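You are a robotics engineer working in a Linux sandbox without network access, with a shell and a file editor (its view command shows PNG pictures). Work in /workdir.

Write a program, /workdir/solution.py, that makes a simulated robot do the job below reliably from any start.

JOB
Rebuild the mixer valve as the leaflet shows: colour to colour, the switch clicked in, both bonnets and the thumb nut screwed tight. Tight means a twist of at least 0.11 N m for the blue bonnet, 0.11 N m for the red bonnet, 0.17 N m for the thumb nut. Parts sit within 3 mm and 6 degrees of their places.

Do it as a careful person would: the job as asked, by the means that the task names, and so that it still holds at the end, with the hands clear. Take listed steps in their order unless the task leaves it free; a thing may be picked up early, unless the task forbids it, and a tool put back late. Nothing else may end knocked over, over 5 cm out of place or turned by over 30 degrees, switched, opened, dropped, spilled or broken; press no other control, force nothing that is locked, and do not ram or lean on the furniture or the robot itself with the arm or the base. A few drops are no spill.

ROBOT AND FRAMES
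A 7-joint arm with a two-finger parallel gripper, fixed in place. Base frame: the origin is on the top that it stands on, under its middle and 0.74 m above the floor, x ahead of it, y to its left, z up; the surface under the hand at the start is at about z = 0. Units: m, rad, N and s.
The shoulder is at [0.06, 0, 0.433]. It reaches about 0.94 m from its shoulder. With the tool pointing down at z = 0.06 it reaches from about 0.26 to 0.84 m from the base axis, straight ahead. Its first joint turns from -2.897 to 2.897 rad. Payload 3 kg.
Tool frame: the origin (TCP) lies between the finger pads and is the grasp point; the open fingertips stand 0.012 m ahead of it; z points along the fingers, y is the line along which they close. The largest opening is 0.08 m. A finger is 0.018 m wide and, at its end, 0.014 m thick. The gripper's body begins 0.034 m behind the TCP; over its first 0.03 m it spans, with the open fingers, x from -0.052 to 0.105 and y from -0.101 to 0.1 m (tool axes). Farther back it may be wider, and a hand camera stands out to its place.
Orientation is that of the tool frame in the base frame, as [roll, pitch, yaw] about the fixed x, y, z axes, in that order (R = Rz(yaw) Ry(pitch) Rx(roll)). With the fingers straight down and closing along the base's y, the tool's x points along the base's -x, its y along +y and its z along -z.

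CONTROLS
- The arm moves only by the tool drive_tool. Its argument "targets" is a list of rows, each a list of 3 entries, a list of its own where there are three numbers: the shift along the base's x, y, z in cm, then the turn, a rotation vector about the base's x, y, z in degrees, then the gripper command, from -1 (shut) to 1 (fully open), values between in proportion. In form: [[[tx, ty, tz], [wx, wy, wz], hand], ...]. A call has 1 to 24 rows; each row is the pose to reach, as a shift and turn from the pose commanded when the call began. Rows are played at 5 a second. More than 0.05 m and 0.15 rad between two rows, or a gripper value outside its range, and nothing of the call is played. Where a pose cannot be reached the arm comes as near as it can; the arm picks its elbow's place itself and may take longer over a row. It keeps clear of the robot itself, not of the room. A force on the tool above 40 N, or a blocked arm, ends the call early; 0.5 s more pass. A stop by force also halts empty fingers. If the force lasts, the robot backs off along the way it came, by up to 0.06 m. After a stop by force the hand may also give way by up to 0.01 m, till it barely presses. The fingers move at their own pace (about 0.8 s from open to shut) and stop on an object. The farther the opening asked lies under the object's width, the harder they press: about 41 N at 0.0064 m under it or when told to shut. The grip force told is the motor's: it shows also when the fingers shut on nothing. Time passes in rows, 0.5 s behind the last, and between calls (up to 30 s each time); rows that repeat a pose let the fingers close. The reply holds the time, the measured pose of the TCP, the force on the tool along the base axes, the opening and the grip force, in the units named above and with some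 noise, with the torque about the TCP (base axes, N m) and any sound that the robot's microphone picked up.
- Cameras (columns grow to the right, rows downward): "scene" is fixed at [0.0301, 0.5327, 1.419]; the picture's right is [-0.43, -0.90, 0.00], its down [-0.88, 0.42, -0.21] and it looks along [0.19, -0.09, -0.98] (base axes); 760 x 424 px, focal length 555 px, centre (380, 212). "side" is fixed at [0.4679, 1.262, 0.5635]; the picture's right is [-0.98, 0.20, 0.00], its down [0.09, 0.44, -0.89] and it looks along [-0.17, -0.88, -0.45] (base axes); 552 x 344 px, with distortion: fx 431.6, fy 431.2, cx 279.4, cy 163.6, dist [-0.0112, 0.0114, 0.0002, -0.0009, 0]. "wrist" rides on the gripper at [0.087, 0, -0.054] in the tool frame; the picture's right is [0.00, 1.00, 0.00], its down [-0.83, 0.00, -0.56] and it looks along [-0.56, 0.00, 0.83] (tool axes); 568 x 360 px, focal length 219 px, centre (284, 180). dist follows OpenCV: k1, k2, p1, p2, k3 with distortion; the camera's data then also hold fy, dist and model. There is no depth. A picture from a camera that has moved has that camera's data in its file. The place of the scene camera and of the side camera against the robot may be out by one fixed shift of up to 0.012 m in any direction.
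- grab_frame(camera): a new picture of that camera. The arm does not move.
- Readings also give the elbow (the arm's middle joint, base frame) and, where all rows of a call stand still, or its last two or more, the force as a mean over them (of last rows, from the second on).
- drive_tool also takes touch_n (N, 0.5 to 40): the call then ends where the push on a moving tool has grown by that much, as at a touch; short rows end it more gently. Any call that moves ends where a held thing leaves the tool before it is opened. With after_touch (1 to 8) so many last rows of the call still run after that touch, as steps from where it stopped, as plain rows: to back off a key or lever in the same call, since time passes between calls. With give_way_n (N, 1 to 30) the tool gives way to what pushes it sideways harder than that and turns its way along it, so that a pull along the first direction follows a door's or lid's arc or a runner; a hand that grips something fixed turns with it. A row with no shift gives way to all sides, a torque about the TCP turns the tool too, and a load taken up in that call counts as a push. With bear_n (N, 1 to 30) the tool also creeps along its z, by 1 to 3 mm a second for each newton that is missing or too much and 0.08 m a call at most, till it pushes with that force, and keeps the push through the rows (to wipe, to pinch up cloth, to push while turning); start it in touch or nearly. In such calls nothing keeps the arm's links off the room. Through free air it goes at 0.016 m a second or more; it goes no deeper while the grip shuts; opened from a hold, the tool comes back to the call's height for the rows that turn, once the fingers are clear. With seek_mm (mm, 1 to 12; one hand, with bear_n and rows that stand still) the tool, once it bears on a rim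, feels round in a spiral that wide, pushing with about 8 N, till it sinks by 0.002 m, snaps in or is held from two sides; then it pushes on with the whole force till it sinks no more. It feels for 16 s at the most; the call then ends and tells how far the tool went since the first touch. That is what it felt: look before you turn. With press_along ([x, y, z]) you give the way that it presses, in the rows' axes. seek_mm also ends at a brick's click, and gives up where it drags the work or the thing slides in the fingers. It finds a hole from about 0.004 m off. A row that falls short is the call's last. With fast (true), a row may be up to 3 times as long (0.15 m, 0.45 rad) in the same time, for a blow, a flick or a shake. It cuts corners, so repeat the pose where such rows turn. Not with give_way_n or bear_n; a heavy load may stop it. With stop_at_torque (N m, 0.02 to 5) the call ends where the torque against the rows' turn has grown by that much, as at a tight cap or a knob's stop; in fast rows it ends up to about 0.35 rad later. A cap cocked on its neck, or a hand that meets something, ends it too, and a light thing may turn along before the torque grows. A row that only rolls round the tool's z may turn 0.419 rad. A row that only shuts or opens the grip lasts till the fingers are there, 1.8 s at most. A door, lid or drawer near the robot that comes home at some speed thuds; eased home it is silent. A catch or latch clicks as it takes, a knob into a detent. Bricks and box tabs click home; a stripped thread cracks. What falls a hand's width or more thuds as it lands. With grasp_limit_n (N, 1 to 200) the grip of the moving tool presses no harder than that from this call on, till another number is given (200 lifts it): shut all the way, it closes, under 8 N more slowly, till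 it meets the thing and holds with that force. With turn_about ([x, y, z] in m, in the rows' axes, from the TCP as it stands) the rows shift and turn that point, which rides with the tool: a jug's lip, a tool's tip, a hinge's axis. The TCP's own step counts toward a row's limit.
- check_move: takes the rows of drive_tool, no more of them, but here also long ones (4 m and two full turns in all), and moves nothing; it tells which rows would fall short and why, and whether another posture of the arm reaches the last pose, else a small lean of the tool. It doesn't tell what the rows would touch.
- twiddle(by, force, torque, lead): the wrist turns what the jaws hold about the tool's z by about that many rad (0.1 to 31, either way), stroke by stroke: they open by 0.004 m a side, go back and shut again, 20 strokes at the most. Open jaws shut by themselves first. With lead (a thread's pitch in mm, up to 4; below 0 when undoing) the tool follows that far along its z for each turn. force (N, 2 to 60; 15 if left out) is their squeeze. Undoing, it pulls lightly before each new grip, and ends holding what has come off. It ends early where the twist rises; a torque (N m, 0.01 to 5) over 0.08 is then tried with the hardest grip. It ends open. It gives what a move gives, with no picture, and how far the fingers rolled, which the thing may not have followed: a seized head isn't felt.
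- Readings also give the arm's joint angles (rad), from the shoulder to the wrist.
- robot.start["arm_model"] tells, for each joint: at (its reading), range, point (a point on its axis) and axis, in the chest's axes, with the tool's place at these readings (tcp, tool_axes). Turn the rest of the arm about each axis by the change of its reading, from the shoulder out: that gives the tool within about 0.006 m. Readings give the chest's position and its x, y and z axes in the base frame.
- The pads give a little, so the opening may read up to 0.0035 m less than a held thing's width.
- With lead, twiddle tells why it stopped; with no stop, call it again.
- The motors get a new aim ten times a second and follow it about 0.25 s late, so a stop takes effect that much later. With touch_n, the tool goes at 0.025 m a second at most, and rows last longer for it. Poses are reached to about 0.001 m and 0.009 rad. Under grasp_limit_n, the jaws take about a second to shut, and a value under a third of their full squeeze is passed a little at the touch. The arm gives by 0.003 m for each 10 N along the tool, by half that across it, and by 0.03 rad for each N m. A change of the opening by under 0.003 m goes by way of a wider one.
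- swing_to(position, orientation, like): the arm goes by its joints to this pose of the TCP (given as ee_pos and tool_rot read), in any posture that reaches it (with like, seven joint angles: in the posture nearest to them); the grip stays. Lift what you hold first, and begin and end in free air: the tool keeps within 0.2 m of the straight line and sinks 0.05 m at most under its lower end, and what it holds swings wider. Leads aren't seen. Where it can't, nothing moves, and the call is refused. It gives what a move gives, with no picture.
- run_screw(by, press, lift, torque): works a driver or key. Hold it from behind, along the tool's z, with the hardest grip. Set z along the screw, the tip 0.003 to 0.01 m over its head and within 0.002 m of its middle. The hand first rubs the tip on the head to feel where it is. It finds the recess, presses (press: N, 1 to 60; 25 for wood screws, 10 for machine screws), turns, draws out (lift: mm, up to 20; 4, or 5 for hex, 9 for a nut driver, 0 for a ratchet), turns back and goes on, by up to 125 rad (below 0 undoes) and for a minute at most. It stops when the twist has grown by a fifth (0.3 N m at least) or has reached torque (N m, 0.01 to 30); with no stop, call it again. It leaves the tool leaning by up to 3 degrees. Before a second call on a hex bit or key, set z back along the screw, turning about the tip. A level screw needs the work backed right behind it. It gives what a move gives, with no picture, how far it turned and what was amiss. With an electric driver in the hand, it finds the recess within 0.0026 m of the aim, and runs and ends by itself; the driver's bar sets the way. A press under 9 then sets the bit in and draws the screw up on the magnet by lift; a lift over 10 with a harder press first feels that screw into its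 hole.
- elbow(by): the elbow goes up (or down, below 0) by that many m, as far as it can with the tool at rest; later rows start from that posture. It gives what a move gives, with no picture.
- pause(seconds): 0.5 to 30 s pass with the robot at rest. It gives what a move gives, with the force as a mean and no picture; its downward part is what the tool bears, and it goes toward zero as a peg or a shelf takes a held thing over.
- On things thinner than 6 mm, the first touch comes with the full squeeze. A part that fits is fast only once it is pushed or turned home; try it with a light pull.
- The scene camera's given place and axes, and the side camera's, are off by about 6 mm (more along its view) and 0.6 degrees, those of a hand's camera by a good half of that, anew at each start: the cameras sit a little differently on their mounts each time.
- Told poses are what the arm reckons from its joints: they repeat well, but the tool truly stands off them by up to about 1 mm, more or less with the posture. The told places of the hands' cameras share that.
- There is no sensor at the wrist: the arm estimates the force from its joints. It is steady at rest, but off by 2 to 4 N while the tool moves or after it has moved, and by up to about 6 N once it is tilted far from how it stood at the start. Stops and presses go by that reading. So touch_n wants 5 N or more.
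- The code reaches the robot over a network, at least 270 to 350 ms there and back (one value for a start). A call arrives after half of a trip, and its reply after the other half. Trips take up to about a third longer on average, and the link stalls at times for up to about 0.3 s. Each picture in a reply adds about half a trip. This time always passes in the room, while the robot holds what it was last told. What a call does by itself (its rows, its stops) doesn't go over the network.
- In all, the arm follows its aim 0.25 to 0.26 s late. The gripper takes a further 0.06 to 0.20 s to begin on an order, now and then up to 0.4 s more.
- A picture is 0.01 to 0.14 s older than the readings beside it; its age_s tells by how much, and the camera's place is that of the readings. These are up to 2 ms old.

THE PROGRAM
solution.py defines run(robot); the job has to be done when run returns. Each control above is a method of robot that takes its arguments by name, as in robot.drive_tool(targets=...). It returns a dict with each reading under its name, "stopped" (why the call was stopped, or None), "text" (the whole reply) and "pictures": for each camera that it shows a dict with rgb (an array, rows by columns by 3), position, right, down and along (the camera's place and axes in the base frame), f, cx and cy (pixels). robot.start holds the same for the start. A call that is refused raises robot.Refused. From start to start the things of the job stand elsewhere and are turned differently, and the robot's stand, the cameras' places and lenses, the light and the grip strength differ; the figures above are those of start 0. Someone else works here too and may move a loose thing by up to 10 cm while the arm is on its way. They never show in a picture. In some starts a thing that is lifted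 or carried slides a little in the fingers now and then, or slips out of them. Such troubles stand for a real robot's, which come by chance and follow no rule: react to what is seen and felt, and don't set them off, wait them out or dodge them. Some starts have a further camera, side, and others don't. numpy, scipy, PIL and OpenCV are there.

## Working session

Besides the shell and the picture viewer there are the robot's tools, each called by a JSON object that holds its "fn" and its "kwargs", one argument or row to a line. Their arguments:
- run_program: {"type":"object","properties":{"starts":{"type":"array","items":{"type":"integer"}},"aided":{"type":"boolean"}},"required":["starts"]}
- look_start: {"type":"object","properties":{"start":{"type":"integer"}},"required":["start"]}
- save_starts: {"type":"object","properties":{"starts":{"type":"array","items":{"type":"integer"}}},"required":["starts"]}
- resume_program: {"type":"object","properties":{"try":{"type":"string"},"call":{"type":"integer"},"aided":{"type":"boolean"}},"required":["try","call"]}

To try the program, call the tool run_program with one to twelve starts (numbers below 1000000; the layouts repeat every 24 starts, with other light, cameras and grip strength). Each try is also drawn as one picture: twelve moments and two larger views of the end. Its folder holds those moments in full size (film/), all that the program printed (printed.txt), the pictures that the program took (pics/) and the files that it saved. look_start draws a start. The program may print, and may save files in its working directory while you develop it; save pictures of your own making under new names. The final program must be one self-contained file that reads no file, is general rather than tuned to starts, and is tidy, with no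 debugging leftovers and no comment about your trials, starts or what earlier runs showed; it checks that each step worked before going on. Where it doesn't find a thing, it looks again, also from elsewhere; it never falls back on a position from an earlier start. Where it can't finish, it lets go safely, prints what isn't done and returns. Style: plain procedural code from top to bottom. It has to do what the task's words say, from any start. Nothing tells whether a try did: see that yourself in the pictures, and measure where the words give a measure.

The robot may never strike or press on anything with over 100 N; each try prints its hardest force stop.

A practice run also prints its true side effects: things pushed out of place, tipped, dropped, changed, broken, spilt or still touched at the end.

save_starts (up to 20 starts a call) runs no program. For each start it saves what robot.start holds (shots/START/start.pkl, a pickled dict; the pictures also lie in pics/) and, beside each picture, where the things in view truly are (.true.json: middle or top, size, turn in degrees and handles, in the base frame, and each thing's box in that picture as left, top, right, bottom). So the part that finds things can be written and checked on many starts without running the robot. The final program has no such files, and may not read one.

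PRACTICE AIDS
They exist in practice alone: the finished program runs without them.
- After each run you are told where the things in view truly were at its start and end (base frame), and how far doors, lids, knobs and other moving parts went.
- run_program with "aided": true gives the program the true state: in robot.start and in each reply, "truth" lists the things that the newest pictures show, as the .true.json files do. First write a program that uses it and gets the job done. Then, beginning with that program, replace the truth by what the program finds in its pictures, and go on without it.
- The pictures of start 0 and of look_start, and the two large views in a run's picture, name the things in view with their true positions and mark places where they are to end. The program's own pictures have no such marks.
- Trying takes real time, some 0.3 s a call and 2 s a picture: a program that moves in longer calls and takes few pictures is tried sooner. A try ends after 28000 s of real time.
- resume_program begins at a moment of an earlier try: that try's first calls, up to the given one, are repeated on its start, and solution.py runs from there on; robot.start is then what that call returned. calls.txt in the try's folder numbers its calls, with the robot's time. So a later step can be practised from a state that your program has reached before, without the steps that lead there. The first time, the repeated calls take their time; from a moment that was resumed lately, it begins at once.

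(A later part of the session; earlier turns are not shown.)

```bash
cd /workdir && cat src/3_see.py src/4_room.py src/5_survey.py
```

```text
# ---------------------------------------------------------------- pictures

MOUNT = np.array([[0, -0.8269, -0.5623, 86.6], [1, 0, 0, 0], [0, -0.5623, 0.8269, -53.6], [0, 0, 0, 1]])
LEVER = 100.0  # turns enter the fits in hundredths of a radian, which moves things about as much as 1 mm


def edge_map(rgb, grain):
    """For each pixel the doubled angle of the edge there, as a vector of length 0 (no edge) to 1 (a clear one)."""
    gx, gy = (cv2.Sobel(rgb, -1, *axis) / 8 for axis in ((1, 0), (0, 1)))
    energy = (gx * gx + gy * gy).sum(2) + (2.5 * grain) ** 2 + (0.09 * rgb.mean(2)) ** 2
    return cv2.GaussianBlur(np.dstack([(gx * gx - gy * gy).sum(2), 2 * (gx * gy).sum(2)]) / energy[..., None], (0, 0), 0.6)


def make_view(picture, on_hand=True):
    told = pose(*np.array(picture["position"]) * 1000)
    told[:3, :3] = Rotation.from_matrix(np.c_[picture["right"], picture["down"], picture["along"]]).as_matrix()
    rgb = cv2.GaussianBlur(np.asarray(picture["rgb"], np.float32), (0, 0), 0.5)
    grain = np.median(np.linalg.norm(rgb[:, 2:] - rgb[:, :-2], axis=2)) / 2
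    return SimpleNamespace(rgb=rgb, edges=edge_map(rgb, grain), told=told, grain=grain, f=picture["f"], on_hand=on_hand, width=W.width,
                           centre=np.array([picture["cx"], picture["cy"]]) - 0.5, tool=told @ inverse(MOUNT))


def look():
    """Take a picture with the hand camera, whose told place is the steadiest measure of the tool's."""
    reply = W.robot.grab_frame(camera="wrist")
    W.view = make_view(reply["pictures"]["wrist"])
    W.tool = W.aim = W.view.tool
    W.bias = 0.6 * W.bias + 0.4 * (W.tool - read_pose(W.reply))[:3, 3]
    W.view.read = read_pose(W.reply)  # DEV
    if hasattr(W.robot, "saw"):  # DEV
        W.robot.saw(W, reply)  # DEV
    return W.view


def camera_of(view):
    return view.told @ W.mount_error if view.on_hand else view.told


def project(view, points, frame=np.eye(4)):
    """Pixels of points that are given in some frame."""
    q = carry(inverse(camera_of(view)) @ frame, points)
    return q[..., :2] / np.maximum(q[..., 2:], 1.0) * view.f + view.centre


def on_level(view, pixels, z):
    camera = camera_of(view)
    pixels = np.atleast_2d(pixels)
    rays = np.c_[(pixels - view.centre) / view.f, np.ones(len(pixels))] @ camera[:3, :3].T
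    return camera[:3, 3] + rays * (z - camera[2, 3]) / np.minimum(rays[:, 2:], -1e-3)


def in_picture(view, pixels, border=3):
    height, width = view.rgb.shape[:2]
    return (pixels >= border).all(-1) & (pixels < np.array([width, height]) - border - 1).all(-1)


def sample(image, pixels, how=cv2.INTER_LINEAR):
    """Image values at a two-dimensional array of pixels; 0 outside."""
    pixels = np.ascontiguousarray(pixels, np.float32)
    return np.concatenate([cv2.remap(image, pixels[i:i + 30000], None, how) for i in range(0, len(pixels), 30000)])


def out_of_sight(view, points, things):
    """Which points of the room are behind the fingers or behind one of the things."""
    eye = camera_of(view)[:3, 3]
    hidden = ~in_picture(view, project(view, points))
    screens = [(thing.shape, thing.pose, 0.12) for thing in things if overlaps(thing, points, eye)]
    for shape, T, skip in screens + [(finger_shape(view.width), view.tool, -0.5)] * view.on_hand:
        back = inverse(T)
        hidden |= hidden_by(shape, carry(back, points), carry(back, eye), skip)
    return hidden


def overlaps(thing, points, eye):
    """Whether a thing may stand between the eye and the points."""
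    lo, hi = bounds(thing)
    share = np.clip((hi[2] - points[:, 2]) / (eye[2] - points[:, 2]), 0, 1)[:, None]
    swept = np.vstack([points, points + (eye - points) * share])
    return bool((swept > lo).any(0).all() and (swept < hi).any(0).all())


def colours(view):
    """Maps from 0 to 1 of how red, blue, pale and bench-green each pixel is."""
    r, g, b = (view.rgb[..., k] for k in range(3))
    top = view.rgb.max(2) + 12
    pale = np.clip((view.rgb.min(2) / top - 0.5) * 6, 0, 1) * np.clip((r / (g + 1) - 0.85) * 10, 0, 1)
    return SimpleNamespace(red=np.clip((r - g) / top * 5 - 1.2, 0, 1), blue=np.clip(((b - r) * 0.5 + (b - g)) / top * 4 - 0.8, 0, 1),
                           pale=pale * np.clip(top / np.percentile(top, 98) * 4 - 1.2, 0, 1),
                           green=np.clip((g - r) / top * 8, 0, 1) * (g > b * 0.9))


# ---------------------------------------------------------------- fitting shapes to edges

def seen_edges(view, shape, T, things, step, screens=()):
    """The edge points of a shape at a pose that a view shows, and the directions across them in the picture."""
    eye = carry(inverse(T), camera_of(view)[:3, 3])
    points, tangents = edges_of(shape, eye, step)
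    keep = ~hidden_by(list(shape) + list(screens), points, eye)
    keep[keep] = ~out_of_sight(view, carry(T, points[keep]), things)
    points, tangents = points[keep], tangents[keep]
    along = unit(project(view, points + tangents * 0.1, T) - project(view, points, T) + 1e-9)
    return points, along[:, ::-1] * [-1, 1]


def contrast_across(view, pixels, normals, reach):
    """Offsets across the edges, and the change of colour at each offset."""
    offsets = np.arange(-reach - 1, reach + 1.01, 0.25)
    line = pixels[:, None] + normals[:, None] * offsets[:, None]
    aside = (normals[:, ::-1] * [-0.8, 0.8])[:, None]
    profile = sum(sample(view.rgb, line + k * aside, cv2.INTER_CUBIC) for k in (-1, 0, 1)) / 3
    return offsets[2:-2], np.linalg.norm(profile[:, 4:] - profile[:, :-4], axis=2)


def find_edges(view, pixels, normals, reach):
    """The nearest clear edge across each pixel, and how sure it is (0 to 1)."""
    offsets, change = contrast_across(view, pixels, normals, reach)
    peaks = change[:, 1:-1] * ((change[:, 1:-1] >= change[:, 2:]) & (change[:, 1:-1] > change[:, :-2]))
    sure = peaks ** 2 / (peaks ** 2 + (4 * view.grain) ** 2)
    best = (sure * peaks ** 0.3 * np.exp(-0.5 * (offsets[1:-1] / reach) ** 2)).argmax(1)
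    rows = np.arange(len(pixels))
    a, b, c = (change[rows, best + k] for k in range(3))
    found = offsets[best + 1] + 0.125 * np.clip((a - c) / np.minimum(a - 2 * b + c, -1e-6), -1, 1)
    return pixels + normals * found[:, None], sure[rows, best]


def fit(views, shape, place, spread, things, reaches=(3, 2, 1.3, 1), step=1.5, screens=(), first=None):
    """Adjust numbers, each about 0 within its spread, till place(numbers, view) lays the shape on the edges.

    Returns the numbers and the share of the shape's outline that the pictures bear out.
    """
    x = np.zeros(len(spread)) if first is None else np.array(first, float)
    prior, match = np.diag(0.6 / np.square(spread)), 0.0
    for reach in reaches:
        found = []
        for view in views:
            points, normals = seen_edges(view, shape, place(x, view), things, step, screens)
            if len(points) > 5:
                found.append((view, points, normals, *find_edges(view, project(view, points, place(x, view)), normals, reach)))
        if not found:
            return x, 0.0

        def misfit(y):
            return np.concatenate([((project(v, p, place(y, v)) - e) * n).sum(1) for v, p, n, e, _ in found])

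        sure = np.concatenate([f[4] for f in found])
        error = misfit(x)
        J = np.stack([(misfit(x + 0.01 * e) - error) / 0.01 for e in np.eye(len(x))], 1)
        for _ in range(3):
            weight = sure / (1 + (error / (0.35 * reach)) ** 2)
            change = -np.linalg.solve(J.T @ (J * weight[:, None]) + prior, J.T @ (weight * error) + prior @ x)
            x, error = x + change, error + J @ change
        match = float(np.mean(sure * np.exp(-0.5 * (error / 0.6) ** 2)))
    return x, match


def nudge(x, which):
    """The small motion whose numbers (0 to 2 shifts, 3 to 5 turns) are those named in which."""
    six = np.zeros(6)
    six[list(which)] = x
    return motion(six / [1, 1, 1, LEVER, LEVER, LEVER])


# ---------------------------------------------------------------- finding the valve and the leaflet

def spot_valve(view, around, half):
    """The best place for the body's four coloured rings in a picture, and a score from 0 to 1."""
    cell = 2.0
    ticks = np.arange(-half, half, cell)
    grid = np.stack(np.meshgrid(ticks + around[0], ticks + around[1], [DECK + 3]), -1)[:, :, 0]
    pixels, tint = project(view, grid), colours(view)
    r = np.hypot(*np.mgrid[-11:12, -11:12]) * cell
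    maps = {}
    for colour, (part, inner, outer) in itertools.product(("red", "blue"), (("ring", 8, 14), ("neck", 14, 19))):
        band, core = (r >= inner) & (r <= outer), r < inner - 3
        maps[colour, part] = cv2.filter2D(sample(getattr(tint, colour), pixels), -1, band / band.sum() - 0.3 * core / core.sum())
    pale = cv2.blur(sample(tint.pale, pixels), (5, 5))
    ring = maps["red", "ring"]
    rows, columns = np.nonzero((ring > 0.15) & (ring > cv2.dilate(ring, np.ones((7, 7))) - 0.15))
    if not len(rows):
        return np.eye(4), 0.0
    yaws = np.radians(np.arange(0, 360, 1.5))
    c, s = np.cos(yaws), np.sin(yaws)

    def at(image, x, y):
        dx, dy = (x - RING["red"][0]) / cell, y / cell
        return np.maximum(sample(image, np.stack([columns[:, None] + c * dx - s * dy, rows[:, None] + s * dx + c * dy], -1)), 0)

    score = np.mean([at(pale, x, y) for x, y in ((20, -100), (20, -115), (0, -27), (25, -27), (-22, -73))], 0) + 0.05
    for colour in RING:
        score = score * at(maps[colour, "ring"], *RING[colour]) * at(maps[colour, "neck"], *NECK[colour])
    i, k = np.unravel_index(score.argmax(), score.shape)
    return pose(*grid[rows[i], columns[i], :2], DECK, yaws[k]) @ pose(-RING["red"][0]), float(score.max() ** 0.2)


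def leaflet_pose(x, y, yaw):
    return pose(x, y, 0, yaw) @ motion([0, 0, 0, -LEAFLET_LEAN, 0, 0])


def spot_leaflet(views):
    """The place at which the leaflet's rim is palest against what lies round it."""
    across, up = np.linspace(-1, 1, 9) * (LEAFLET_HALF - 20), np.linspace(20, LEAFLET_HEIGHT - 20, 6)
    rim = np.array([(x, 0, z) for x in across for z in (0, LEAFLET_HEIGHT)] + [(k * LEAFLET_HALF, 0, z) for k in (-1, 1) for z in up])
    outward = np.array([(0, 0, k) for _ in across for k in (-1, 1)] + [(k, 0, 0) for k in (-1, 1) for _ in up])
    pales = [cv2.blur(colours(view).pale, (3, 3)) for view in views]
    best, score = np.r_[W.valve.pose[:2, 3], yaw_of(W.valve.pose)], 0.0
    for half, cell, half_turn, turn in ((420, 24, 1.0, 0.1), (36, 8, 0.15, 0.03), (10, 2.5, 0.04, 0.01)):
        ticks = np.arange(-half, half + 1, cell)
        shifts = np.stack(np.meshgrid(ticks + best[0], ticks + best[1], [0]), -1).reshape(-1, 1, 3)
        found = []
        for yaw in best[2] + np.arange(-half_turn, half_turn + 1e-6, turn):
            inside, outside = (carry(leaflet_pose(0, 0, yaw), rim + k * outward * cell * 1.2) + shifts for k in (-1, 1))
            total = 0
            for view, pale in zip(views, pales):
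                a, b = project(view, inside), project(view, outside)
                total = total + ((sample(pale, a) - sample(pale, b)) * in_picture(view, a) * in_picture(view, b)).mean(1)
            found.append((total.max() / len(views), *shifts[total.argmax(), 0, :2], yaw))
        score, *best = max(found)
    return leaflet_pose(*best), score


def aim(point, yaw, lean, distance, ray=(0.0, -0.15)):
    """The tool pose from which the hand camera has a point at that distance, along a ray of its picture."""
    T = hand_pose((0, 0, 0), yaw, lean)
    return shifted(T, point - carry(T @ MOUNT, unit(np.r_[ray, 1]) * distance))


def look_from(choices):
    """Take a picture from the first of the poses that the arm can get to."""
    Q, reached = postures(choices)
    free = clearance(choices, Q, hand_points(W.opening), all_things()) > 15
    for T, q in zip(np.array(choices)[reached & free], Q[reached & free]):
        try:
            travel(T, q)
        except NoWay:
            continue
        return look()
    raise NoWay("no place to look from")


def place_leaflet(views):
    T, score = spot_leaflet(views)
    if score < 0.06:
        return False
    behind = carry(inverse(W.valve.pose) @ T, skin(LEAFLET, 1e4))[:, 1].max() + 30
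    W.leaflet = make_thing("leaflet", LEAFLET, T, 6)
    W.fixtures = [W.valve, W.leaflet, make_thing("wall", [box(-900, 900, behind, behind + 300, -90, 900)], W.valve.pose, 5)]
    return True


def bench_tint(view):
    logs = np.log(view.rgb[colours(view).green > 0.7] + 4)
    return np.median(logs[:, [0, 2]] - logs[:, 1:2], 0)


def find_valve():
    """Find the body roughly, in the start's pictures or else by looking round from high up."""
    views = [make_view(picture, name == "wrist") for name, picture in W.robot.start["pictures"].items()]
    for heading in (0.0, 0.8, -0.8, 1.6, -1.6):
        T, score = max((spot_valve(view, (400, 0), 750) for view in views), key=lambda found: found[1])
        if score > 0.25:
            W.valve = make_thing("valve", VALVE, T)
            W.fixtures = [W.valve]
            place_leaflet(views)
            return views
        above = W.shoulder * [1, 1, 0] + carry(pose(yaw=heading), [420, 0, 400])
        views = [look_from([hand_pose(above, heading + np.pi, 0.4)]),
                 make_view(W.robot.grab_frame(camera="scene")["pictures"]["scene"], False)]
    raise Trouble("the valve body is not to be seen")


def measure_valve(earlier):
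    """Look at the body from all round, to learn its exact place and how the hand camera truly sits."""
    middle, facing = carry(W.valve.pose, [0, -60, 0]), yaw_of(W.valve.pose) - np.pi / 2
    views = [look_from([aim(middle, facing + turn, 0.1, 330, (0, -0.45)) for turn in (0, 0.5, -0.5, 1, -1)])]
    T, score = spot_valve(views[0], middle, 160)
    if score < 0.2:
        raise Trouble("the valve body is not to be seen from above")
    W.valve.pose, middle = T, carry(T, [0, -60, 0])
    W.bench_tint = bench_tint(views[0])
    if not place_leaflet(views + earlier[:1]):
        raise Trouble("the leaflet is not to be seen")
    for turn, lean, distance, ray in ((-1.6, 0, 185, (0.3, -0.2)), (-1.2, 0.5, 190, (-0.25, -0.1)), (0, 0, 180, (-0.3, -0.2)),
                                      (1.5, 0, 175, (0, -0.1)), (2.1, 0.45, 200, (0.2, 0)), (3.0, 0, 185, (0.1, -0.3))):
        yaw = bearing(middle) + np.pi + turn
        views.append(look_from([aim(middle, yaw, lean * k, distance + more, ray) for k, more in ((1, 0), (1, 30), (0.5, 50), (0, 90))]))
    calibrate(views[1:])
    return views


def calibrate(views):
    """Settle the body's pose and the camera's mounting together, on pictures from different sides."""
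    def place(x, view):
        camera = camera_of(view)
        return camera @ inverse(nudge(x[4:], range(6))) @ inverse(camera) @ W.valve.pose @ nudge(x[:4], (0, 1, 2, 5))

    marks = np.array([(*at, 3) for at in (*RING.values(), *NECK.values())])
    spotted = [project(view, marks, spot_valve(view, carry(W.valve.pose, [0, -60, 0]), 130)[0]) for view in views]
    spread = np.array([10, 10, 1, 5, 3, 3, 5, 0.5, 0.5, 0.5])
    first = least_squares(lambda x: np.r_[np.ravel([project(v, marks, place(x, v)) for v in views]) - np.ravel(spotted), x / spread],
                          np.zeros(10), loss="soft_l1").x
    x, match = fit(views, VALVE_MARKS + VALVE_BLOCK, place, spread, [], (3, 2, 1.5, 1, 1), 2.0, VALVE_STUD, first)
    W.valve.pose = W.valve.pose @ nudge(x[:4], (0, 1, 2, 5))
    W.mount_error = W.mount_error @ nudge(x[4:], range(6))
    dev("valve", W.valve.pose[:3, 3].round(2), np.degrees(yaw_of(W.valve.pose)).round(2), first[4:].round(2), x[4:].round(2), match)
    if match < 0.25:
        raise Trouble("the valve body does not fit its pictures")


# ---------------------------------------------------------------- finding the parts

def bench_cells(around, half_x, half_y, step):
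    """Points of the bench, in a box along the valve's axes, at which a part may stand within reach."""
    grid = np.stack(np.meshgrid(np.arange(-half_x, half_x + 1, step), np.arange(-half_y, half_y + 1, step), [10]), -1)
    cells = carry(pose(*around[:2], 0, yaw_of(W.valve.pose)), grid.reshape(-1, 3))
    x, y, _ = carry(inverse(W.leaflet.pose), cells).T
    taken = (np.abs(x) < LEAFLET_HALF + 10) & (y > -14)
    for thing in W.stand[:1] + W.fixtures:
        taken |= distance_to(thing.shape, carry(inverse(thing.pose), cells)) < 7
    return cells[~taken & (span(cells) < 900)]


def worth(view, cells):
    """How well a view shows the cells, from 0 to 1."""
    camera = camera_of(view)
    depth = np.maximum(carry(inverse(camera), cells)[:, 2], 1)
    value = np.clip(view.f / depth * 3 - 1.3, 0, 1) * np.clip(unit(camera[:3, 3] - cells)[:, 2] * 5 - 2.4, 0, 1)
    value *= in_picture(view, project(view, cells), 18)
    value[value > 0] *= ~out_of_sight(view, cells[value > 0], W.stand + W.fixtures)
    return value


def survey(cells, times=2.0, distances=(280,), most=10):
    """Take pictures that together show each cell well, so many times over."""
    spots = [cells[0]]
    while (gaps := np.linalg.norm(cells[:, None] - spots, axis=2).min(1)).max() > 105:
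        spots.append(cells[gaps.argmax()])
    T = np.array([aim(spot, bearing(spot) + np.pi + turn, lean, distance) for spot in spots + [cells.mean(0)] for distance in distances
                  for turn in (-1.6, -0.8, 0, 0.8, 1.6, 2.4, 3.2) for lean in (0.1, 0.55)])
    Q, reached = postures(T)
    T, Q = T[reached], Q[reached]
    free = clearance(T, Q, hand_points(W.opening), all_things()) > 25
    free &= T[:, 2, 3] > 80
    T, Q = T[free], Q[free]
    shown = np.array([worth(SimpleNamespace(**{**vars(W.view), "tool": t, "told": t @ MOUNT}), cells) for t in T])
    wanted, chosen = np.full(len(cells), times), []
    while len(T) and len(chosen) < most:
        gain = np.minimum(shown, wanted) @ (0.3 + (wanted > times - 0.5))
        if gain.max() < 0.006 * len(cells) + 0.1:
            break
        chosen.append(gain.argmax())
        wanted = np.maximum(wanted - shown[chosen[-1]], 0)
        shown[np.linalg.norm((T @ MOUNT)[:, :3, 3] - (T[chosen[-1]] @ MOUNT)[:3, 3], axis=1) < 70] *= 0.1
    views = []
    while chosen:
        k = chosen.pop(np.abs((Q[chosen] - W.joints) * [2, 2, 1, 1, 1, 1, 1]).sum(1).argmin())
        try:
            travel(T[k], Q[k])
        except NoWay:
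            continue
        views.append(look())
    return views


def busy_places(views, cells, most):
    """The places above the bench at which all the pictures show something, the clearest first."""
    levels = np.array([cells * [1, 1, 0] + UP * z for z in (8, 17, 29)])
    total, weights = np.zeros(levels.shape[:2]), np.full(levels.shape[:2], 0.15)
    for view in views:
        busy = np.maximum(np.linalg.norm(view.edges, axis=2), np.maximum(colours(view).red, colours(view).blue) * 0.6)
        busy = cv2.GaussianBlur(busy, (0, 0), 4 * view.f / camera_of(view)[2, 3])
        for k, points in enumerate(levels):
            weight = worth(view, points)
            total[k] += weight * np.log(0.01 + sample(busy, project(view, points)[:, None])[:, 0])
            weights[k] += weight
    score = ((total + 0.15 * np.log(0.01)) / weights).max(0)
    places = []
    while len(places) < most and score.max() > np.log(0.15):
        near = np.linalg.norm(cells - cells[score.argmax()], axis=1)
        places.append(cells[score.argmax()] * [1, 1, 0])
        score[near < 20] = -9
    return places


def search(views, shape, poses, shifts, things):
    """Of the poses, each moved by each of the shifts, the one whose outline lies best on the pictures' edges."""
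    best = (-1.0, poses[0])
    for T in poses:
        total, count = np.zeros(len(shifts)), 8
        for view in views:
            points, normals = seen_edges(view, shape, T, things, 3.0)
            if len(points):
                middle = carry(T, points.mean(0))
                moves = (project(view, middle + shifts) - project(view, middle)).astype(np.float32)
                found = sample(view.edges, project(view, points, T).astype(np.float32) + moves[:, None])
                total += found.reshape(len(shifts), -1) @ np.c_[normals[:, 0] ** 2 - normals[:, 1] ** 2, 2 * normals.prod(1)].ravel()
                count += len(points)
        if total.max() / count > best[0]:
            best = (total.max() / count, shifted(T, shifts[total.argmax()]))
    return best


def disc_of_shifts(radius, step):
    ticks = np.arange(-int(radius / step), int(radius / step) + 1) * step
    grid = np.stack(np.meshgrid(ticks, ticks, [0]), -1).reshape(-1, 3)
    return grid[np.linalg.norm(grid, axis=1) <= radius]


def pixels_at(view, pixels):
    return sample(view.rgb, np.clip(pixels, 0, np.array(view.rgb.shape[1::-1]) - 1)).reshape(-1, 3) + 4


def tint_of(view, shape, T):
    """A shape's red, blue and brightness against the bench's (logs), how hollow its top looks, and how
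    unlike the bench its surroundings are."""
    outline = cv2.convexHull(project(view, skin(shape, 6), T).astype(np.float32))[:, 0]
    inside, around = (pixels_at(view, outline.mean(0) + (outline - outline.mean(0)) * np.linspace(*scales, 6)[:, None, None])
                      for scales in ((0.1, 0.8), (1.5, 2.2)))
    colour, bench, hollow = np.log(inside.mean(0)), np.log(np.median(around, 0)), 0.0
    if shape[0][0] == "rod":
        _, _, _, _, top, radius, _ = max(shape, key=lambda solid: solid[4])
        middle, rim = (pixels_at(view, project(view, skin([rod(radius * k, top, top)], 1), T)[None]).mean() for k in (0.2, 0.85))
        hollow = np.log(rim / middle)
    return np.r_[colour[[0, 2]] - colour[1] - W.bench_tint, (colour - bench).mean(), hollow,
                 np.linalg.norm(bench[[0, 2]] - bench[1] - W.bench_tint)]


def doubt(views, name, T):
    """How unlike the named part the pictures look at that pose; under SURE it is taken to be there."""
    _, tint, slack, outline = LOOKS[name]
    shape = shape_of(name)
    off = (np.mean([tint_of(view, shape, T) for view in views], 0) - (*tint, 0.03)) / (*slack, 0.05)
    edges, _ = search(views, shape, [T], np.zeros((1, 3)), W.fixtures)
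    return off @ off + (max(outline - edges, 0) / 0.06) ** 2


def settle(views, shape, T, reaches=(2.5, 1.5, 1), rise=0.6):
    """Fit a part that rests on the bench more exactly."""
    def place(x, view=None):
        return pose(*x[:3]) @ T @ motion(np.r_[0, 0, 0, T[2, :3] * x[3] / LEVER])

    x, match = fit(views, shape, place, [3, 3, rise, 10], W.fixtures, reaches)
    return place(x), match


def best_views(views, point, most=4):
    values = np.array([worth(view, (point * [1, 1, 0] + UP * 15)[None])[0] for view in views])
    return [views[k] for k in np.argsort(-values)[:most] if values[k] > 0.1]


def identify(views, place, names):
    """Guesses at what stands near a place: (doubt, name, pose), the likeliest first."""
    guesses = []
    for name in names:
        shape = shape_of(name)
        poses = [pose(*place, yaw) for yaw in (np.arange(0, 3.1, 0.26) if shape[0][0] == "box" else [0])]
        _, T = search(views[:3], shape, poses, disc_of_shifts(min(np.abs(skin(shape, 1e4)[:, :2]).max(), 20) + 6, 2), [])
        guesses.append((doubt(views, name, T), name, T))
    settled = [(name, settle(views, shape_of(name), T)[0]) for unlike, name, T in sorted(guesses, key=lambda g: g[0])[:3] if unlike < 4 * SURE]
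    return sorted([(doubt(views, name, T), name, T) for name, T in settled], key=lambda g: g[0])


def touches(thing, point, margin):
    return distance_to(thing.shape, carry(inverse(thing.pose), [point]))[0] < margin


def find_parts(views, cells, wanted, limit=SURE):
    """Find as many as can be found of the wanted parts (a list of names), and add them to the loose ones."""
    guesses = []
    for place in busy_places(views, cells, 90):
        known = W.loose + [part for unlike, part in guesses if unlike < SURE / 3 and part.name not in SLIGHT]
        shown = best_views(views, place)
        if shown and not any(touches(part, place + UP * 13, 7) for part in known):
            guesses += [(unlike, make_thing(name, shape_of(name), T)) for unlike, name, T in identify(shown, place, set(wanted))]
    wanted = list(wanted)
    for unlike, part in sorted(guesses, key=lambda guess: guess[0] + 6 * (guess[1].name in SLIGHT)):
        middle = carry(part.pose, part.hull.mean(0))
        on_valve = distance_to(VALVE, carry(inverse(W.valve.pose) @ part.pose, part.hull)).min() < -0.5
        if unlike < limit and part.name in wanted and not on_valve and not any(touches(other, middle, 8) for other in W.loose):
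            wanted.remove(part.name)
            part.unlike = unlike
            W.loose.append(part)
    W.guesses = guesses
    return wanted


def bare(views, cells):
    """Which cells the pictures show as plain bench."""
    green, weights = np.zeros(len(cells)), np.full(len(cells), 0.05)
    for view in views:
        weight = worth(view, cells)
        green += weight * sample(colours(view).green, project(view, cells * [1, 1, 0])[:, None])[:, 0]
        weights += weight
    return green / weights > 0.5


def find_all_parts(views):
    """Look over the bench for all the parts, again from nearer and farther afield while some are missing."""
    middle = carry(W.valve.pose, [0, -70, 0])
    wanted = [name for name in LOOKS for _ in range(LOOKS[name][0])]
    for half_x, half_y, distance, limit in ((420, 260, 280, SURE / 2), (450, 290, 215, SURE), (560, 380, 250, SURE)):
        views = views + survey(bench_cells(middle, half_x, half_y, 30), distances=(distance,), most=14)
        wanted = find_parts(views, bench_cells(middle, half_x, half_y, 4), wanted, limit)
        dev("survey", len(views), wanted, max((round(p.unlike, 1), p.name) for p in W.loose))
        if not wanted:
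            break
    cells = bench_cells(middle, 420, 260, 15)
    off_bench = cells[~bare(views, cells)]
    W.bench = cells[np.array([np.linalg.norm(off_bench - cell, axis=1).min(initial=99) > 30 for cell in cells])] * [1, 1, 0]
    return wanted
```

```bash
cd /workdir && cat src/6_grasp.py src/7_take.py src/8_fit.py src/9_run.py dev/b1.py tools/rec.py tools/devlib.py tools/build.sh
```

```text
# ---------------------------------------------------------------- choosing grasps

GAP = 5.0  # room beside each open finger on the way down
HOVER = 65.0


def rate_poses(poses, ways, points, things, part=None, swivels=0.0):
    """Tool poses that are come to from HOVER along their ways, each with its room and ease, the easiest first.

    A part that is to be taken there must pass between the fingers, and have room to come out.
    """
    poses, ways = np.array(poses), np.array(ways)
    Q, reached = postures(poses, swivel=swivels)
    index, room, slack = np.flatnonzero(reached), np.full(len(poses), 12.0), np.full(len(poses), 0.25)
    for distance in (0, 12, 28, 45, HOVER):
        if not len(index):
            return []
        T = poses[index]
        T[:, :3, 3] += ways[index] * distance
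        Q[index], reached = postures(T, Q[index])
        gaps = clearance(T, Q[index], points, things, 12.0)
        if part is not None:
            lifted = carry(part.pose, part.hull) + ways[index, None] * distance
            gaps = np.minimum(gaps, room_round(lifted, W.stand + things, enough=12.0) + 8 * (distance < 20))
            gaps = np.minimum(gaps, 4 * room_round(clouds(T, points), [part], enough=6.0) - 8)
        room[index] = np.minimum(room[index], gaps + distance / 30)
        slack[index] = np.minimum(slack[index], np.abs(Q[index, :, None] - W.joint_range).min((1, 2)))
        index = index[reached][np.argsort(-room[index[reached]])[:160]]
    ease = (np.minimum(room, 8) + 3 * np.minimum(room - 4, 0) + 12 * slack - 3 * np.arccos(np.clip(-poses[:, 2, 2], -1, 1))
            - 0.4 * np.abs(Q - W.joints).max(1) - 2 * np.abs(Q[:, 2]))
    return [SimpleNamespace(index=k, pose=poses[k], way=ways[k], room=room[k], ease=ease[k], joints=Q[k])
            for k in index[np.argsort(-ease[index])]]


def upright_grasps(part):
    """Grasps straight from above, with which a standing part can be fitted."""
    height, width = HOLDS[kind_of(part.name)]
    yaws = np.arange(24) * np.pi / 12 if is_round(part) else (0, np.pi)
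    poses = [part.pose @ hand_pose((x, 0, height), yaw) for yaw in yaws for x in ((-9, 9) if part.name == "tile" else (0,))]
    plans = rate_poses(poses, [UP] * len(poses), hand_points(width + 2 * GAP), all_things(but=part), part)
    for plan in plans:
        plan.width, plan.opening = width, width + 2 * GAP
    return [plan for plan in plans if plan.room > 4 and plan.ease > 2]


def slanted_grip(part, by_ends, numbers):
    """A grip on a standing part for numbers from -1 to 1: the tool's pose, its way out, and how poor a hold it is."""
    side, lean, roll, skew, along, aside, depth, steep = numbers[:8]
    half = part.hull[:, 1 if by_ends else 0].max()
    top = min(part.hull[:, 2].max(), HOLDS[kind_of(part.name)][0] + 2)
    yaw = side * 4 if is_round(part) else np.pi * (side > 0) + np.pi / 2 * by_ends + 0.5 * skew ** 3
    along = 0 if is_round(part) or by_ends else along * (half - 6)
    T = part.pose @ hand_pose((along, 0, max(top - 7, 11)), yaw, lean) @ motion([0, 0, 0, 0.22 * roll ** 3, 0, 0])
    T = T @ pose(5 * aside, 0, -4 - 4 * depth)
    poor = 3 * abs(roll) ** 3 + 3 * abs(skew) ** 3 + 1.5 * aside ** 2 + depth ** 2 + (along / half) ** 2 + by_ends
    return T, unit(UP * (1 + steep) - T[:3, 2] * (1 - steep)), poor


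def slanted_grasps(part):
    """Grasps for a part that stands where the hand can't come straight down on it, bred from random ones."""
    chance, found = np.random.default_rng(1), []
    width, length = HOLDS[kind_of(part.name)][1], 2 * float(part.hull[:, 0].max())
    kinds = [(False, width, 2 * GAP)] + [(True, length, 2 * GAP)] * (not is_round(part) and length < 60)
    for by_ends, across, more in kinds + [(False, width, 4.5 * GAP)] * (not is_round(part)):
        numbers = chance.uniform(-1, 1, (1200, 9))
        for spread in (0.3, 0.2, 0.1, 0.05, 0):
            poses, ways, poor = zip(*(slanted_grip(part, by_ends, row) for row in numbers))
            plans = rate_poses(poses, ways, hand_points(across + more), all_things(but=part), part, numbers[:, 8] ** 3)
            for plan in plans:
                plan.width, plan.opening, plan.ease = across, across + more, plan.ease - poor[plan.index]
            plans = sorted(plans, key=lambda plan: -plan.ease)[:20]
            if not plans:
                break
            found += plans
            best = numbers[[plan.index for plan in plans]]
            numbers = np.vstack([best, np.clip(chance.normal(np.repeat(best, 7, 0), spread), -1, 1)])
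        if any(plan.room > 6 for plan in found):
            break
    return sorted((plan for plan in found if plan.room > 1.5), key=lambda plan: -plan.ease)


# ---------------------------------------------------------------- taking and putting down

def still_there(part, view):
    """Fit a loose part anew near where it was last seen; False if the picture doesn't show it there."""
    _, T = search([view], part.shape, [part.pose], disc_of_shifts(5, 1), all_things(but=part))
    T, match = settle([view], part.shape, T, rise=0.3)
    unlike = doubt([view], part.name, T)
    dev("  there", part.name, (T - part.pose)[:3, 3].round(2), "match %.2f doubt %.1f" % (match, unlike))
    if unlike > 3 * SURE:
        return False
    part.pose = T
    return True


def squared(part, grip):
    """A part's pose in the tool's frame after the flat pads have shut on it."""
    closing = grip[1, :3] * ([1, 1, 0] if is_round(part) else np.abs(grip[1, :3]) == np.abs(grip[1, :3]).max())
    grip = motion(np.r_[0, 0, 0, np.cross(grip[:3, :3] @ unit(closing), [0, 1, 0])]) @ grip
    return pose(0, -grip[1, 3]) @ grip


def measure_in_hand(view, just_taken=False):
    """Fit the held part's pose in the fingers, where it may have slid down since it was taken."""
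    def place(x, view):
        return view.tool @ nudge(x, range(6)) @ W.grip

    before, things = W.grip, all_things()
    if not just_taken:
        slack = np.clip(9.5 - carry(W.grip, W.held.hull)[:, 2].min(), 0.1, 14)
        _, T = search([view], W.held.shape, [view.tool @ W.grip], -UP * np.arange(-0.5, slack, 0.5)[:, None], things)
        W.grip = inverse(view.tool) @ T
    free, _ = fit([view], W.held.shape, place, [5, 2, 5, 8, 8, 8], things, (2.5, 1.5, 1, 1), 0.7)  # DEV
    free = nudge(free, range(6)) @ W.grip  # DEV
    spread = [1, 1, 0.1, 0.1, 0.2, 0.2] if just_taken else [0.15, 0.3, 1.5, 0.1, 0.2, 0.2]
    x, match = fit([view], W.held.shape, place, spread, things, (2.5, 1.5, 1, 1), 0.7)
    W.grip = nudge(x, range(6)) @ W.grip
    dev("  in hand", (W.grip - before)[:3, 3], "match %.2f" % match, "foot", W.grip[:3, 3], "axis", W.grip[:2, 2] * 100, "| free", free[:3, 3], free[:2, 2] * 100)


def lose(part, why):
    W.loose = [other for other in W.loose if other is not part]
    W.lost.append(part)
    raise Trouble(f"the {part.name} {why}")


def take(part, plans):
    """Grasp a loose part by the first of the plans that is unlike those that failed, and lift it."""
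    plan = min(plans, key=lambda plan: sum(apart(plan.pose, T) < 10 and np.linalg.norm(turn_between(plan.pose, T)) < 0.4 for T in W.failed))
    W.failed.append(plan.pose)
    grip = inverse(part.pose) @ plan.pose
    set_fingers(plan.opening)
    travel(shifted(plan.pose, plan.way * HOVER), plan.joints)
    above = look()
    if not still_there(part, above):
        lose(part, "is no longer where it was")
    goal = part.pose @ grip
    if move(shifted(goal, plan.way * 25), 15, touch_n=12) or move(goal, 5, touch_n=10):
        lose(part, "is not free for the fingers")
    part.pose, match = settle([above, look()], part.shape, part.pose, (1.5, 1, 1), 1.0)
    dev("  between", (inverse(W.tool) @ part.pose @ grip)[:3, 3].round(2), "z %.2f match %.2f" % (part.pose[2, 3], match))
    set_fingers(0)
    dev("  shut", W.width, W.reply["grip_force"], W.force)
    if abs(W.width + 1 - plan.width) > 3:
        set_fingers(plan.opening)
        lose(part, "was not between the fingers")
    view = look()
    W.held, W.grip = part, squared(part, inverse(view.tool) @ part.pose)
    W.loose = [other for other in W.loose if other is not part]
    W.failed.pop()
    measure_in_hand(view, just_taken=True)
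    if move(shifted(W.tool, plan.way * HOVER), 15):
        raise Trouble(f"the {part.name} did not come up freely")


def let_go(room=3.0):
    part, W.held = W.held, None
    part.pose = W.tool @ W.grip
    set_fingers(W.width + 1 + 2 * room)
    return part


def free_spots(part):
    """Places on the open bench within easy reach, the best first."""
    spots = W.bench[(span(W.bench) > 370) & (span(W.bench) < 680)]
    others = [thing for thing in W.loose if thing is not part]
    room = np.minimum(room_round(spots[:, None] + UP * 10, others, enough=60.0) + 45,
                      room_round(spots[:, None] + UP * [[30], [60], [90]], W.stand + W.fixtures, enough=105.0))
    return spots[np.argsort(np.linalg.norm(spots - W.tool[:3, 3], axis=1) / 25 - room)]


def put_down():
    """Stand the held part on a free spot of the bench, where the hand can come straight down on it."""
    part = W.held
    for spot in free_spots(part)[:60:4]:
        stands = [pose(*spot[:2], 0.0, yaw) for yaw in np.arange(16) * np.pi / 8]
        poses = [T @ inverse(W.grip) for T in stands]
        for plan in rate_poses(poses, [unit(3 * UP - T[:3, 2]) for T in poses], hand_points(W.width + 12), all_things())[:3]:
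            W.held, part.pose = None, stands[plan.index]
            good = plan.room > 3 and upright_grasps(part)
            W.held = part
            if good:
                travel(shifted(plan.pose, plan.way * HOVER), plan.joints)
                measure_in_hand(look())
                goal = stands[plan.index] @ inverse(W.grip)
                stopped = move(shifted(goal, UP * 12), 15) or move(shifted(goal, -UP * 1.5), 1.5, touch_n=10)
                dev("  down", bool(stopped), (W.tool - goal)[:3, 3].round(2), W.force)
                W.loose.append(let_go(GAP))
                part.pose = stands[plan.index]
                move(shifted(W.tool, plan.way * HOVER), 15)
                return
    raise Trouble(f"there is no free spot for the {part.name}")


def restage(part):
    """Stand a part in a better place, or else a neighbour that is in the way."""
    for other in sorted(W.loose, key=lambda other: apart(other.pose, part.pose))[:4]:
        if plans := upright_grasps(other) or slanted_grasps(other):
            dev("restage", other.name, [(round(p.room, 1), round(p.ease, 1), p.joints.round(2), p.pose[:3, 2].round(2)) for p in plans[:1]])
            take(other, plans)
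            return put_down()
    raise Trouble(f"the {part.name} can't be reached")


def fetch(name):
    """End with such a part held for fitting, after standing it in a better place if need be."""
    for _ in range(5):
        parts = sorted((part for part in W.loose if part.name == name), key=lambda part: abs(span(part.pose[:3, 3]) - 500))
        if not parts:
            raise Trouble(f"no {name} is to be seen")
        for part in parts:
            if plans := upright_grasps(part):
                return take(part, plans)
        restage(parts[0])
    raise Trouble(f"the {name} can't be taken")


def find_again(part):
    """Look for a part near where it was lost, then farther afield."""
    for half, distance in ((130, 230), (260, 260), (600, 260)):
        views = survey(bench_cells(part.pose[:3, 3], half, half, 25), distances=(distance,), most=14)
        if not find_parts(views, bench_cells(part.pose[:3, 3], half, half, 4), [part.name]):
            dev("  found", part.name, (W.loose[-1].pose - part.pose)[:3, 3], W.loose[-1].unlike)
            return
    raise Trouble(f"the {part.name} is not to be found")


# ---------------------------------------------------------------- fitting

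def step_for(name, at, enter, end, rest=None, pitch=0.0, torque=0.0):
    """A part, its place on the valve, and the heights of its foot as it enters, as it ends, and as it is first let go."""
    return SimpleNamespace(name=name, at=at, enter=enter, end=end, rest=end if rest is None else rest, pitch=pitch, torque=torque)


STEPS = ([step_for("switch", SWITCH_SOCKET, 7, 0)]
         + [step_for("sleeve", at, 10.6, 0) for at in NECK.values()]
         + [step_for("piston", at, 30, 0, 22) for at in NECK.values()]
         + [step_for("spring", at, 30, 18, 21) for at in NECK.values()]
         + [step_for(f"{colour} bonnet", at, 36, 3, 10, 2.0, 0.16) for colour, at in NECK.items()]
         + [step_for("core", at, 8, 0) for at in RING.values()]
         + [step_for("tube", at, 30, 8) for at in RING.values()]
         + [step_for(f"{colour} coil", at, 46, 8) for colour, at in RING.items()]
         + [step_for("yoke", (0, 0), 44, 28), step_for("nut", (0, 0), 54, 45, 52, 1.25, 0.24), step_for("tile", TILE_SOCKET, 8, 0)])


def seats_of(step):
    """The poses in the valve's frame that a part may end in."""
    yaws = np.arange(12) * np.pi / 6 if shape_of(step.name)[0][0] == "rod" else np.array([0, np.pi]) + np.pi / 2 * (step.name == "switch")
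    return [pose(*step.at, step.end, yaw) for yaw in yaws]


def valve_from_here(view, more=()):
    """The valve's pose as this picture shows it, which takes out the arm's error in this posture."""
    def place(x, view=None):
        return W.valve.pose @ nudge(x, (0, 1, 2, 5))

    screens = W.fitted + list(more) + ([make_thing("held", W.held.shape, view.tool @ W.grip)] if W.held else [])
    x, match = fit([view], VALVE_MARKS + VALVE_BLOCK, place, [1, 1, 0.7, 0.3], screens, (3, 2, 1.3, 1), 1.0, VALVE_STUD)
    dev("  valve", x.round(2), "match %.2f" % match)
    return place(x)


def bring_over(step):
    """Carry the held part over its place; gives the pose in the valve's frame that it is to end in."""
    part, seats = W.held, seats_of(step)
    poses = [shifted(W.valve.pose @ seat @ inverse(W.grip), UP * (step.rest - step.end)) for seat in seats]
    W.held = None
    plans = rate_poses(poses, [UP] * len(poses), hand_points(W.width + 7), all_things())
    W.held = part
    dev("  plans", [(p.index, round(p.room, 1), round(p.ease, 1)) for p in plans[:4]])
    if not plans:
        raise Trouble(f"the arm can't hold the {part.name} over its place")
    high = shifted(plans[0].pose, UP * (step.enter - step.rest + 45))
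    travel(high, postures([high], plans[0].joints)[0][0])
    move(shifted(high, UP * -25), 12, touch_n=12)
    return seats[plans[0].index]


def lower(step, seat):
    """Line the held part up by sight and let it down by touch; tells whether it went in."""
    view = look()
    measure_in_hand(view)
    home = shifted(valve_from_here(view) @ seat @ inverse(W.grip), -UP * step.end)
    lowest = step.rest - 6
    if step.rest > step.end and not step.torque:  # the part is let fall into the sleeve, and the fingers stay above that
        lowest = max(lowest, step.enter + 13 - W.grip[2, 3])
    if step.name == "switch":  # a stop by force can pull it out of its catch again
        lowest = 2.5
    move(shifted(home, UP * (step.enter + 4)), 6, touch_n=12)
    for feel in (True, True, False):
        stopped = move(shifted(home, UP * lowest), 1.5, touch_n=10)
        height = (W.tool - home)[2, 3]
        dev("  lower", step.name, bool(stopped), W.tool[:3, :3].T @ (W.tool - home)[:3, 3] * [1, 1, -1], W.force)
        if height < max(step.rest, lowest) + 3:
            return True
        if feel:
            move(W.aim, rest=3, bear_n=8, seek_mm=4)
            dev("  seek", W.tool[:3, :3].T @ (W.tool - home)[:3, 3] * [1, 1, -1], W.force, W.reply["text"].split("chest axes")[1].split("\n")[1:])
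            home[:2, 3] = W.tool[:2, 3]
    move(shifted(home, UP * (step.enter + 20)), 6)
    return False


def click_in():
    """Push the switch on till its catch is heard to take."""
    start = W.aim
    for depth in np.arange(2, 12, 1.0):
        if not W.clicked:
            move(shifted(start, -UP * depth), 1, rest=1)
    dev("  click", W.clicked, (W.aim - start)[2, 3], W.force)
    if not W.clicked:
        raise Trouble("the switch did not click in")


def screw_tight(step, axis):
    """Turn what stands between the fingers down its thread till it is tight."""
    start = W.tool[2, 3]
    for turn in [2.5] + [10] * 7:
        before = W.tool[2, 3]
        stopped = note(W.robot.twiddle(by=turn, force=15, torque=step.torque, lead=step.pitch))
        W.opening = W.width
        view = look()
        dev("  twiddle", bool(stopped), W.tool[:2, 3] - axis, "down %.2f" % (start - W.tool[2, 3]), W.force, W.width, W.reply["text"].split("chest axes")[1].split("\n")[1:])
        if stopped or start - W.tool[2, 3] > step.rest - step.end + 3:
            return
        move(hand_pose((*axis, W.tool[2, 3]), yaw_of(W.tool)))


def check_seat(step, part, seat):
    """Look whether a part that was let go sits in its place."""
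    view = look()
    part.pose = valve_from_here(view, [make_thing("part", part.shape, W.valve.pose @ seat)]) @ seat

    def place(x, view=None):
        return part.pose @ nudge(x, range(6))

    x, match = fit([view], part.shape, place, [0.5, 0.5, 2, 3, 3, 1], all_things(), (3, 2, 1.3, 1), 0.7)
    dev("  seat", step.name, x.round(2), "match %.2f" % match)
    part.pose = W.valve.pose @ seat


def fit_part(step):
    fetch(step.name)
    seat = bring_over(step)
    if not any(lower(step, seat) for _ in range(3)):
        raise Trouble(f"the {step.name} does not go in")
    if step.name == "switch":
        click_in()
    if step.torque:
        part, W.held = W.held, None
        screw_tight(step, carry(W.tool @ W.grip, [0, 0, 0])[:2])
        if hasattr(W.robot, "saw"): probe_torque()  # DEV
    else:
        part = let_go()
    move(shifted(W.tool, UP * 35), 12)
    check_seat(step, part, seat)
    W.fitted.append(part)
    move(shifted(W.tool, UP * 30), 15)


# ---------------------------------------------------------------- the job

def begin(robot):
    W.robot, W.mount_error, W.bias, W.opening, W.held, W.clicked = robot, np.eye(4), np.zeros(3), 80.0, None, False
    W.stand = [make_thing("plate", PLATE, np.eye(4), 2), make_thing("column", COLUMN, np.eye(4), 2)]
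    W.fixtures, W.fitted, W.loose, W.lost, W.failed = [], [], [], [], []
    learn_arm(robot.start)
    note(robot.start)


def back_off():
    """Lift the hand clear, and put down what it still holds."""
    move(shifted(W.tool, unit(2 * UP - W.tool[:3, 2]) * 50), 12, touch_n=15)
    if W.held is not None:
        put_down()


def persist(action, *arguments):
    """Try something again and again, each time after clearing up what went wrong."""
    for attempt in range(6):
        try:
            if attempt:
                back_off()
            while W.lost:
                find_again(W.lost[0])
                W.lost.pop(0)
            return action(*arguments)
        except Trouble as trouble:
            print(trouble)
            dev("TROUBLE", trouble)
            last = trouble
    raise last


def clear_round_valve():
    """Move those parts away from the valve that would be out of reach once it is built up."""
    finished = [make_thing(step.name, shape_of(step.name), W.valve.pose @ seats_of(step)[0]) for step in STEPS]
    for part in [part for part in W.loose if touches(W.valve, part.pose[:3, 3] + UP * DECK, 115)]:
        loose, W.loose, W.fitted = W.loose, [], finished
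        boxed_in = not upright_grasps(part)
        W.loose, W.fitted = loose, []
        if boxed_in and part.name != "switch" and (plans := upright_grasps(part) or slanted_grasps(part)):
            dev("clear", part.name)
            take(part, plans)
            put_down()


def probe_torque():
    op=W.opening; set_fingers(0); out=[]
    r=note(W.robot.pause(seconds=0.6)); out.append(W.reply['ft_torque'][2])
    for k in range(4):
        move(W.aim@pose(0,0,0,0.05),rest=2); out.append(W.reply['ft_torque'][2])
    set_fingers(op); out.append(W.reply['ft_torque'][2]); dev('  torque probe',out)
def run(robot):
    import sys,traceback; sys.path.insert(0,'/workdir/tools')
    from devlib import Rec,checkpoint,resume,truth_of,show_truth
    robot=Rec(robot); more=resume(W,robot)
    try:
        if more is None:
            begin(robot); views=measure_valve(find_valve()); dev('missing',find_all_parts(views)); checkpoint(W,'s',step=-1); more={'step':-1}
        if more['step']<0: persist(clear_round_valve)
        for k in range(max(more['step'],0),18):
            checkpoint(W,str(k),step=k); dev('== STEP',k,STEPS[k].name)
            persist(fit_part,STEPS[k]); show_truth(W,dev,STEPS[k].name)
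        dev('END',W.clicked); print('done',W.clicked)
    except Exception:
        dev(traceback.format_exc()); print(traceback.format_exc()[-300:]); checkpoint(W,'x',step=-2)
import time,pickle
class Rec:
    """dev wrapper: logs calls and truth"""
    def __init__(s,robot):
        s.r=robot; s.start=robot.start; s.Refused=robot.Refused; s.log=[]; s.truth=[robot.start.get('truth')]; s.t0=time.time(); s.n=0; s.verbose=False
    def saw(s,W,reply):
        import numpy as np,os
        os.makedirs('views',exist_ok=True); v=slim(W.view); v.rgb=np.asarray(reply['pictures']['wrist']['rgb'],np.uint8); v.truth=reply.get('truth')
        v.held=W.held and W.held.name; v.grip=getattr(W,'grip',None); v.mount=W.mount_error
        pickle.dump(v,open('views/%03d.pkl'%s.n,'wb'))
    def __getattr__(s,name):
        f=getattr(s.r,name)
        def call(**kw):
            t=time.time(); s.n+=1; r=f(**kw)
            if name=='grab_frame': s.truth.append(r.get('truth'))
            s.log.append((name,kw,{k:v for k,v in r.items() if k!='pictures'},time.time()-t))
            if s.verbose and name!='grab_frame': print('   #%d'%s.n,name,{k:v for k,v in kw.items() if k not in('targets','like','position','orientation')},'|',r.get('stopped'),r.get('contact_force'),r.get('grip_width'))
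            return r
        return call
def slim(v):
    import copy,numpy as np
    v=copy.copy(v); v.rgb=v.rgb.astype(np.float16); v.edges=None; return v
import sys,time,pickle,os,json
import numpy as np
from rec import Rec,slim
np.set_printoptions(precision=2,suppress=True,linewidth=200,legacy='1.25')
def checkpoint(W,tag,**more):
    d={k:v for k,v in vars(W).items() if k not in('robot','guesses')}; d['view']=slim(W.view); d['reply']={k:v for k,v in W.reply.items() if k!='pictures'}
    d['more']=more; d['n']=W.robot.n
    pickle.dump(d,open('ck_%s.pkl'%tag,'wb'))
def resume(W,robot):
    if not os.path.exists('/workdir/tmp/resume.txt'): return None
    d=pickle.load(open(open('/workdir/tmp/resume.txt').read().strip(),'rb'))
    vars(W).update(d); W.robot=robot; robot.n=d['n']; return d['more']
def truth_of(robot):
    t=robot.truth[-1]; return t['things'] if isinstance(t,dict) else t or []
def show_truth(W,dev,name):
    inv=np.linalg.inv(W.valve.pose)
    dev('  truth',[((inv@np.r_[np.array(t['centre'])*1000,1])[:3].round(1),t['tilt']) for t in truth_of(W.robot) if name in t['name'] and t['centre'][2]>0.08])
#!/bin/bash
# build.sh [extra dev file]: join the pieces into solution.py
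cd /workdir; cat src/[0-9]*.py "$@" > solution.py; python3 -m py_compile solution.py
```

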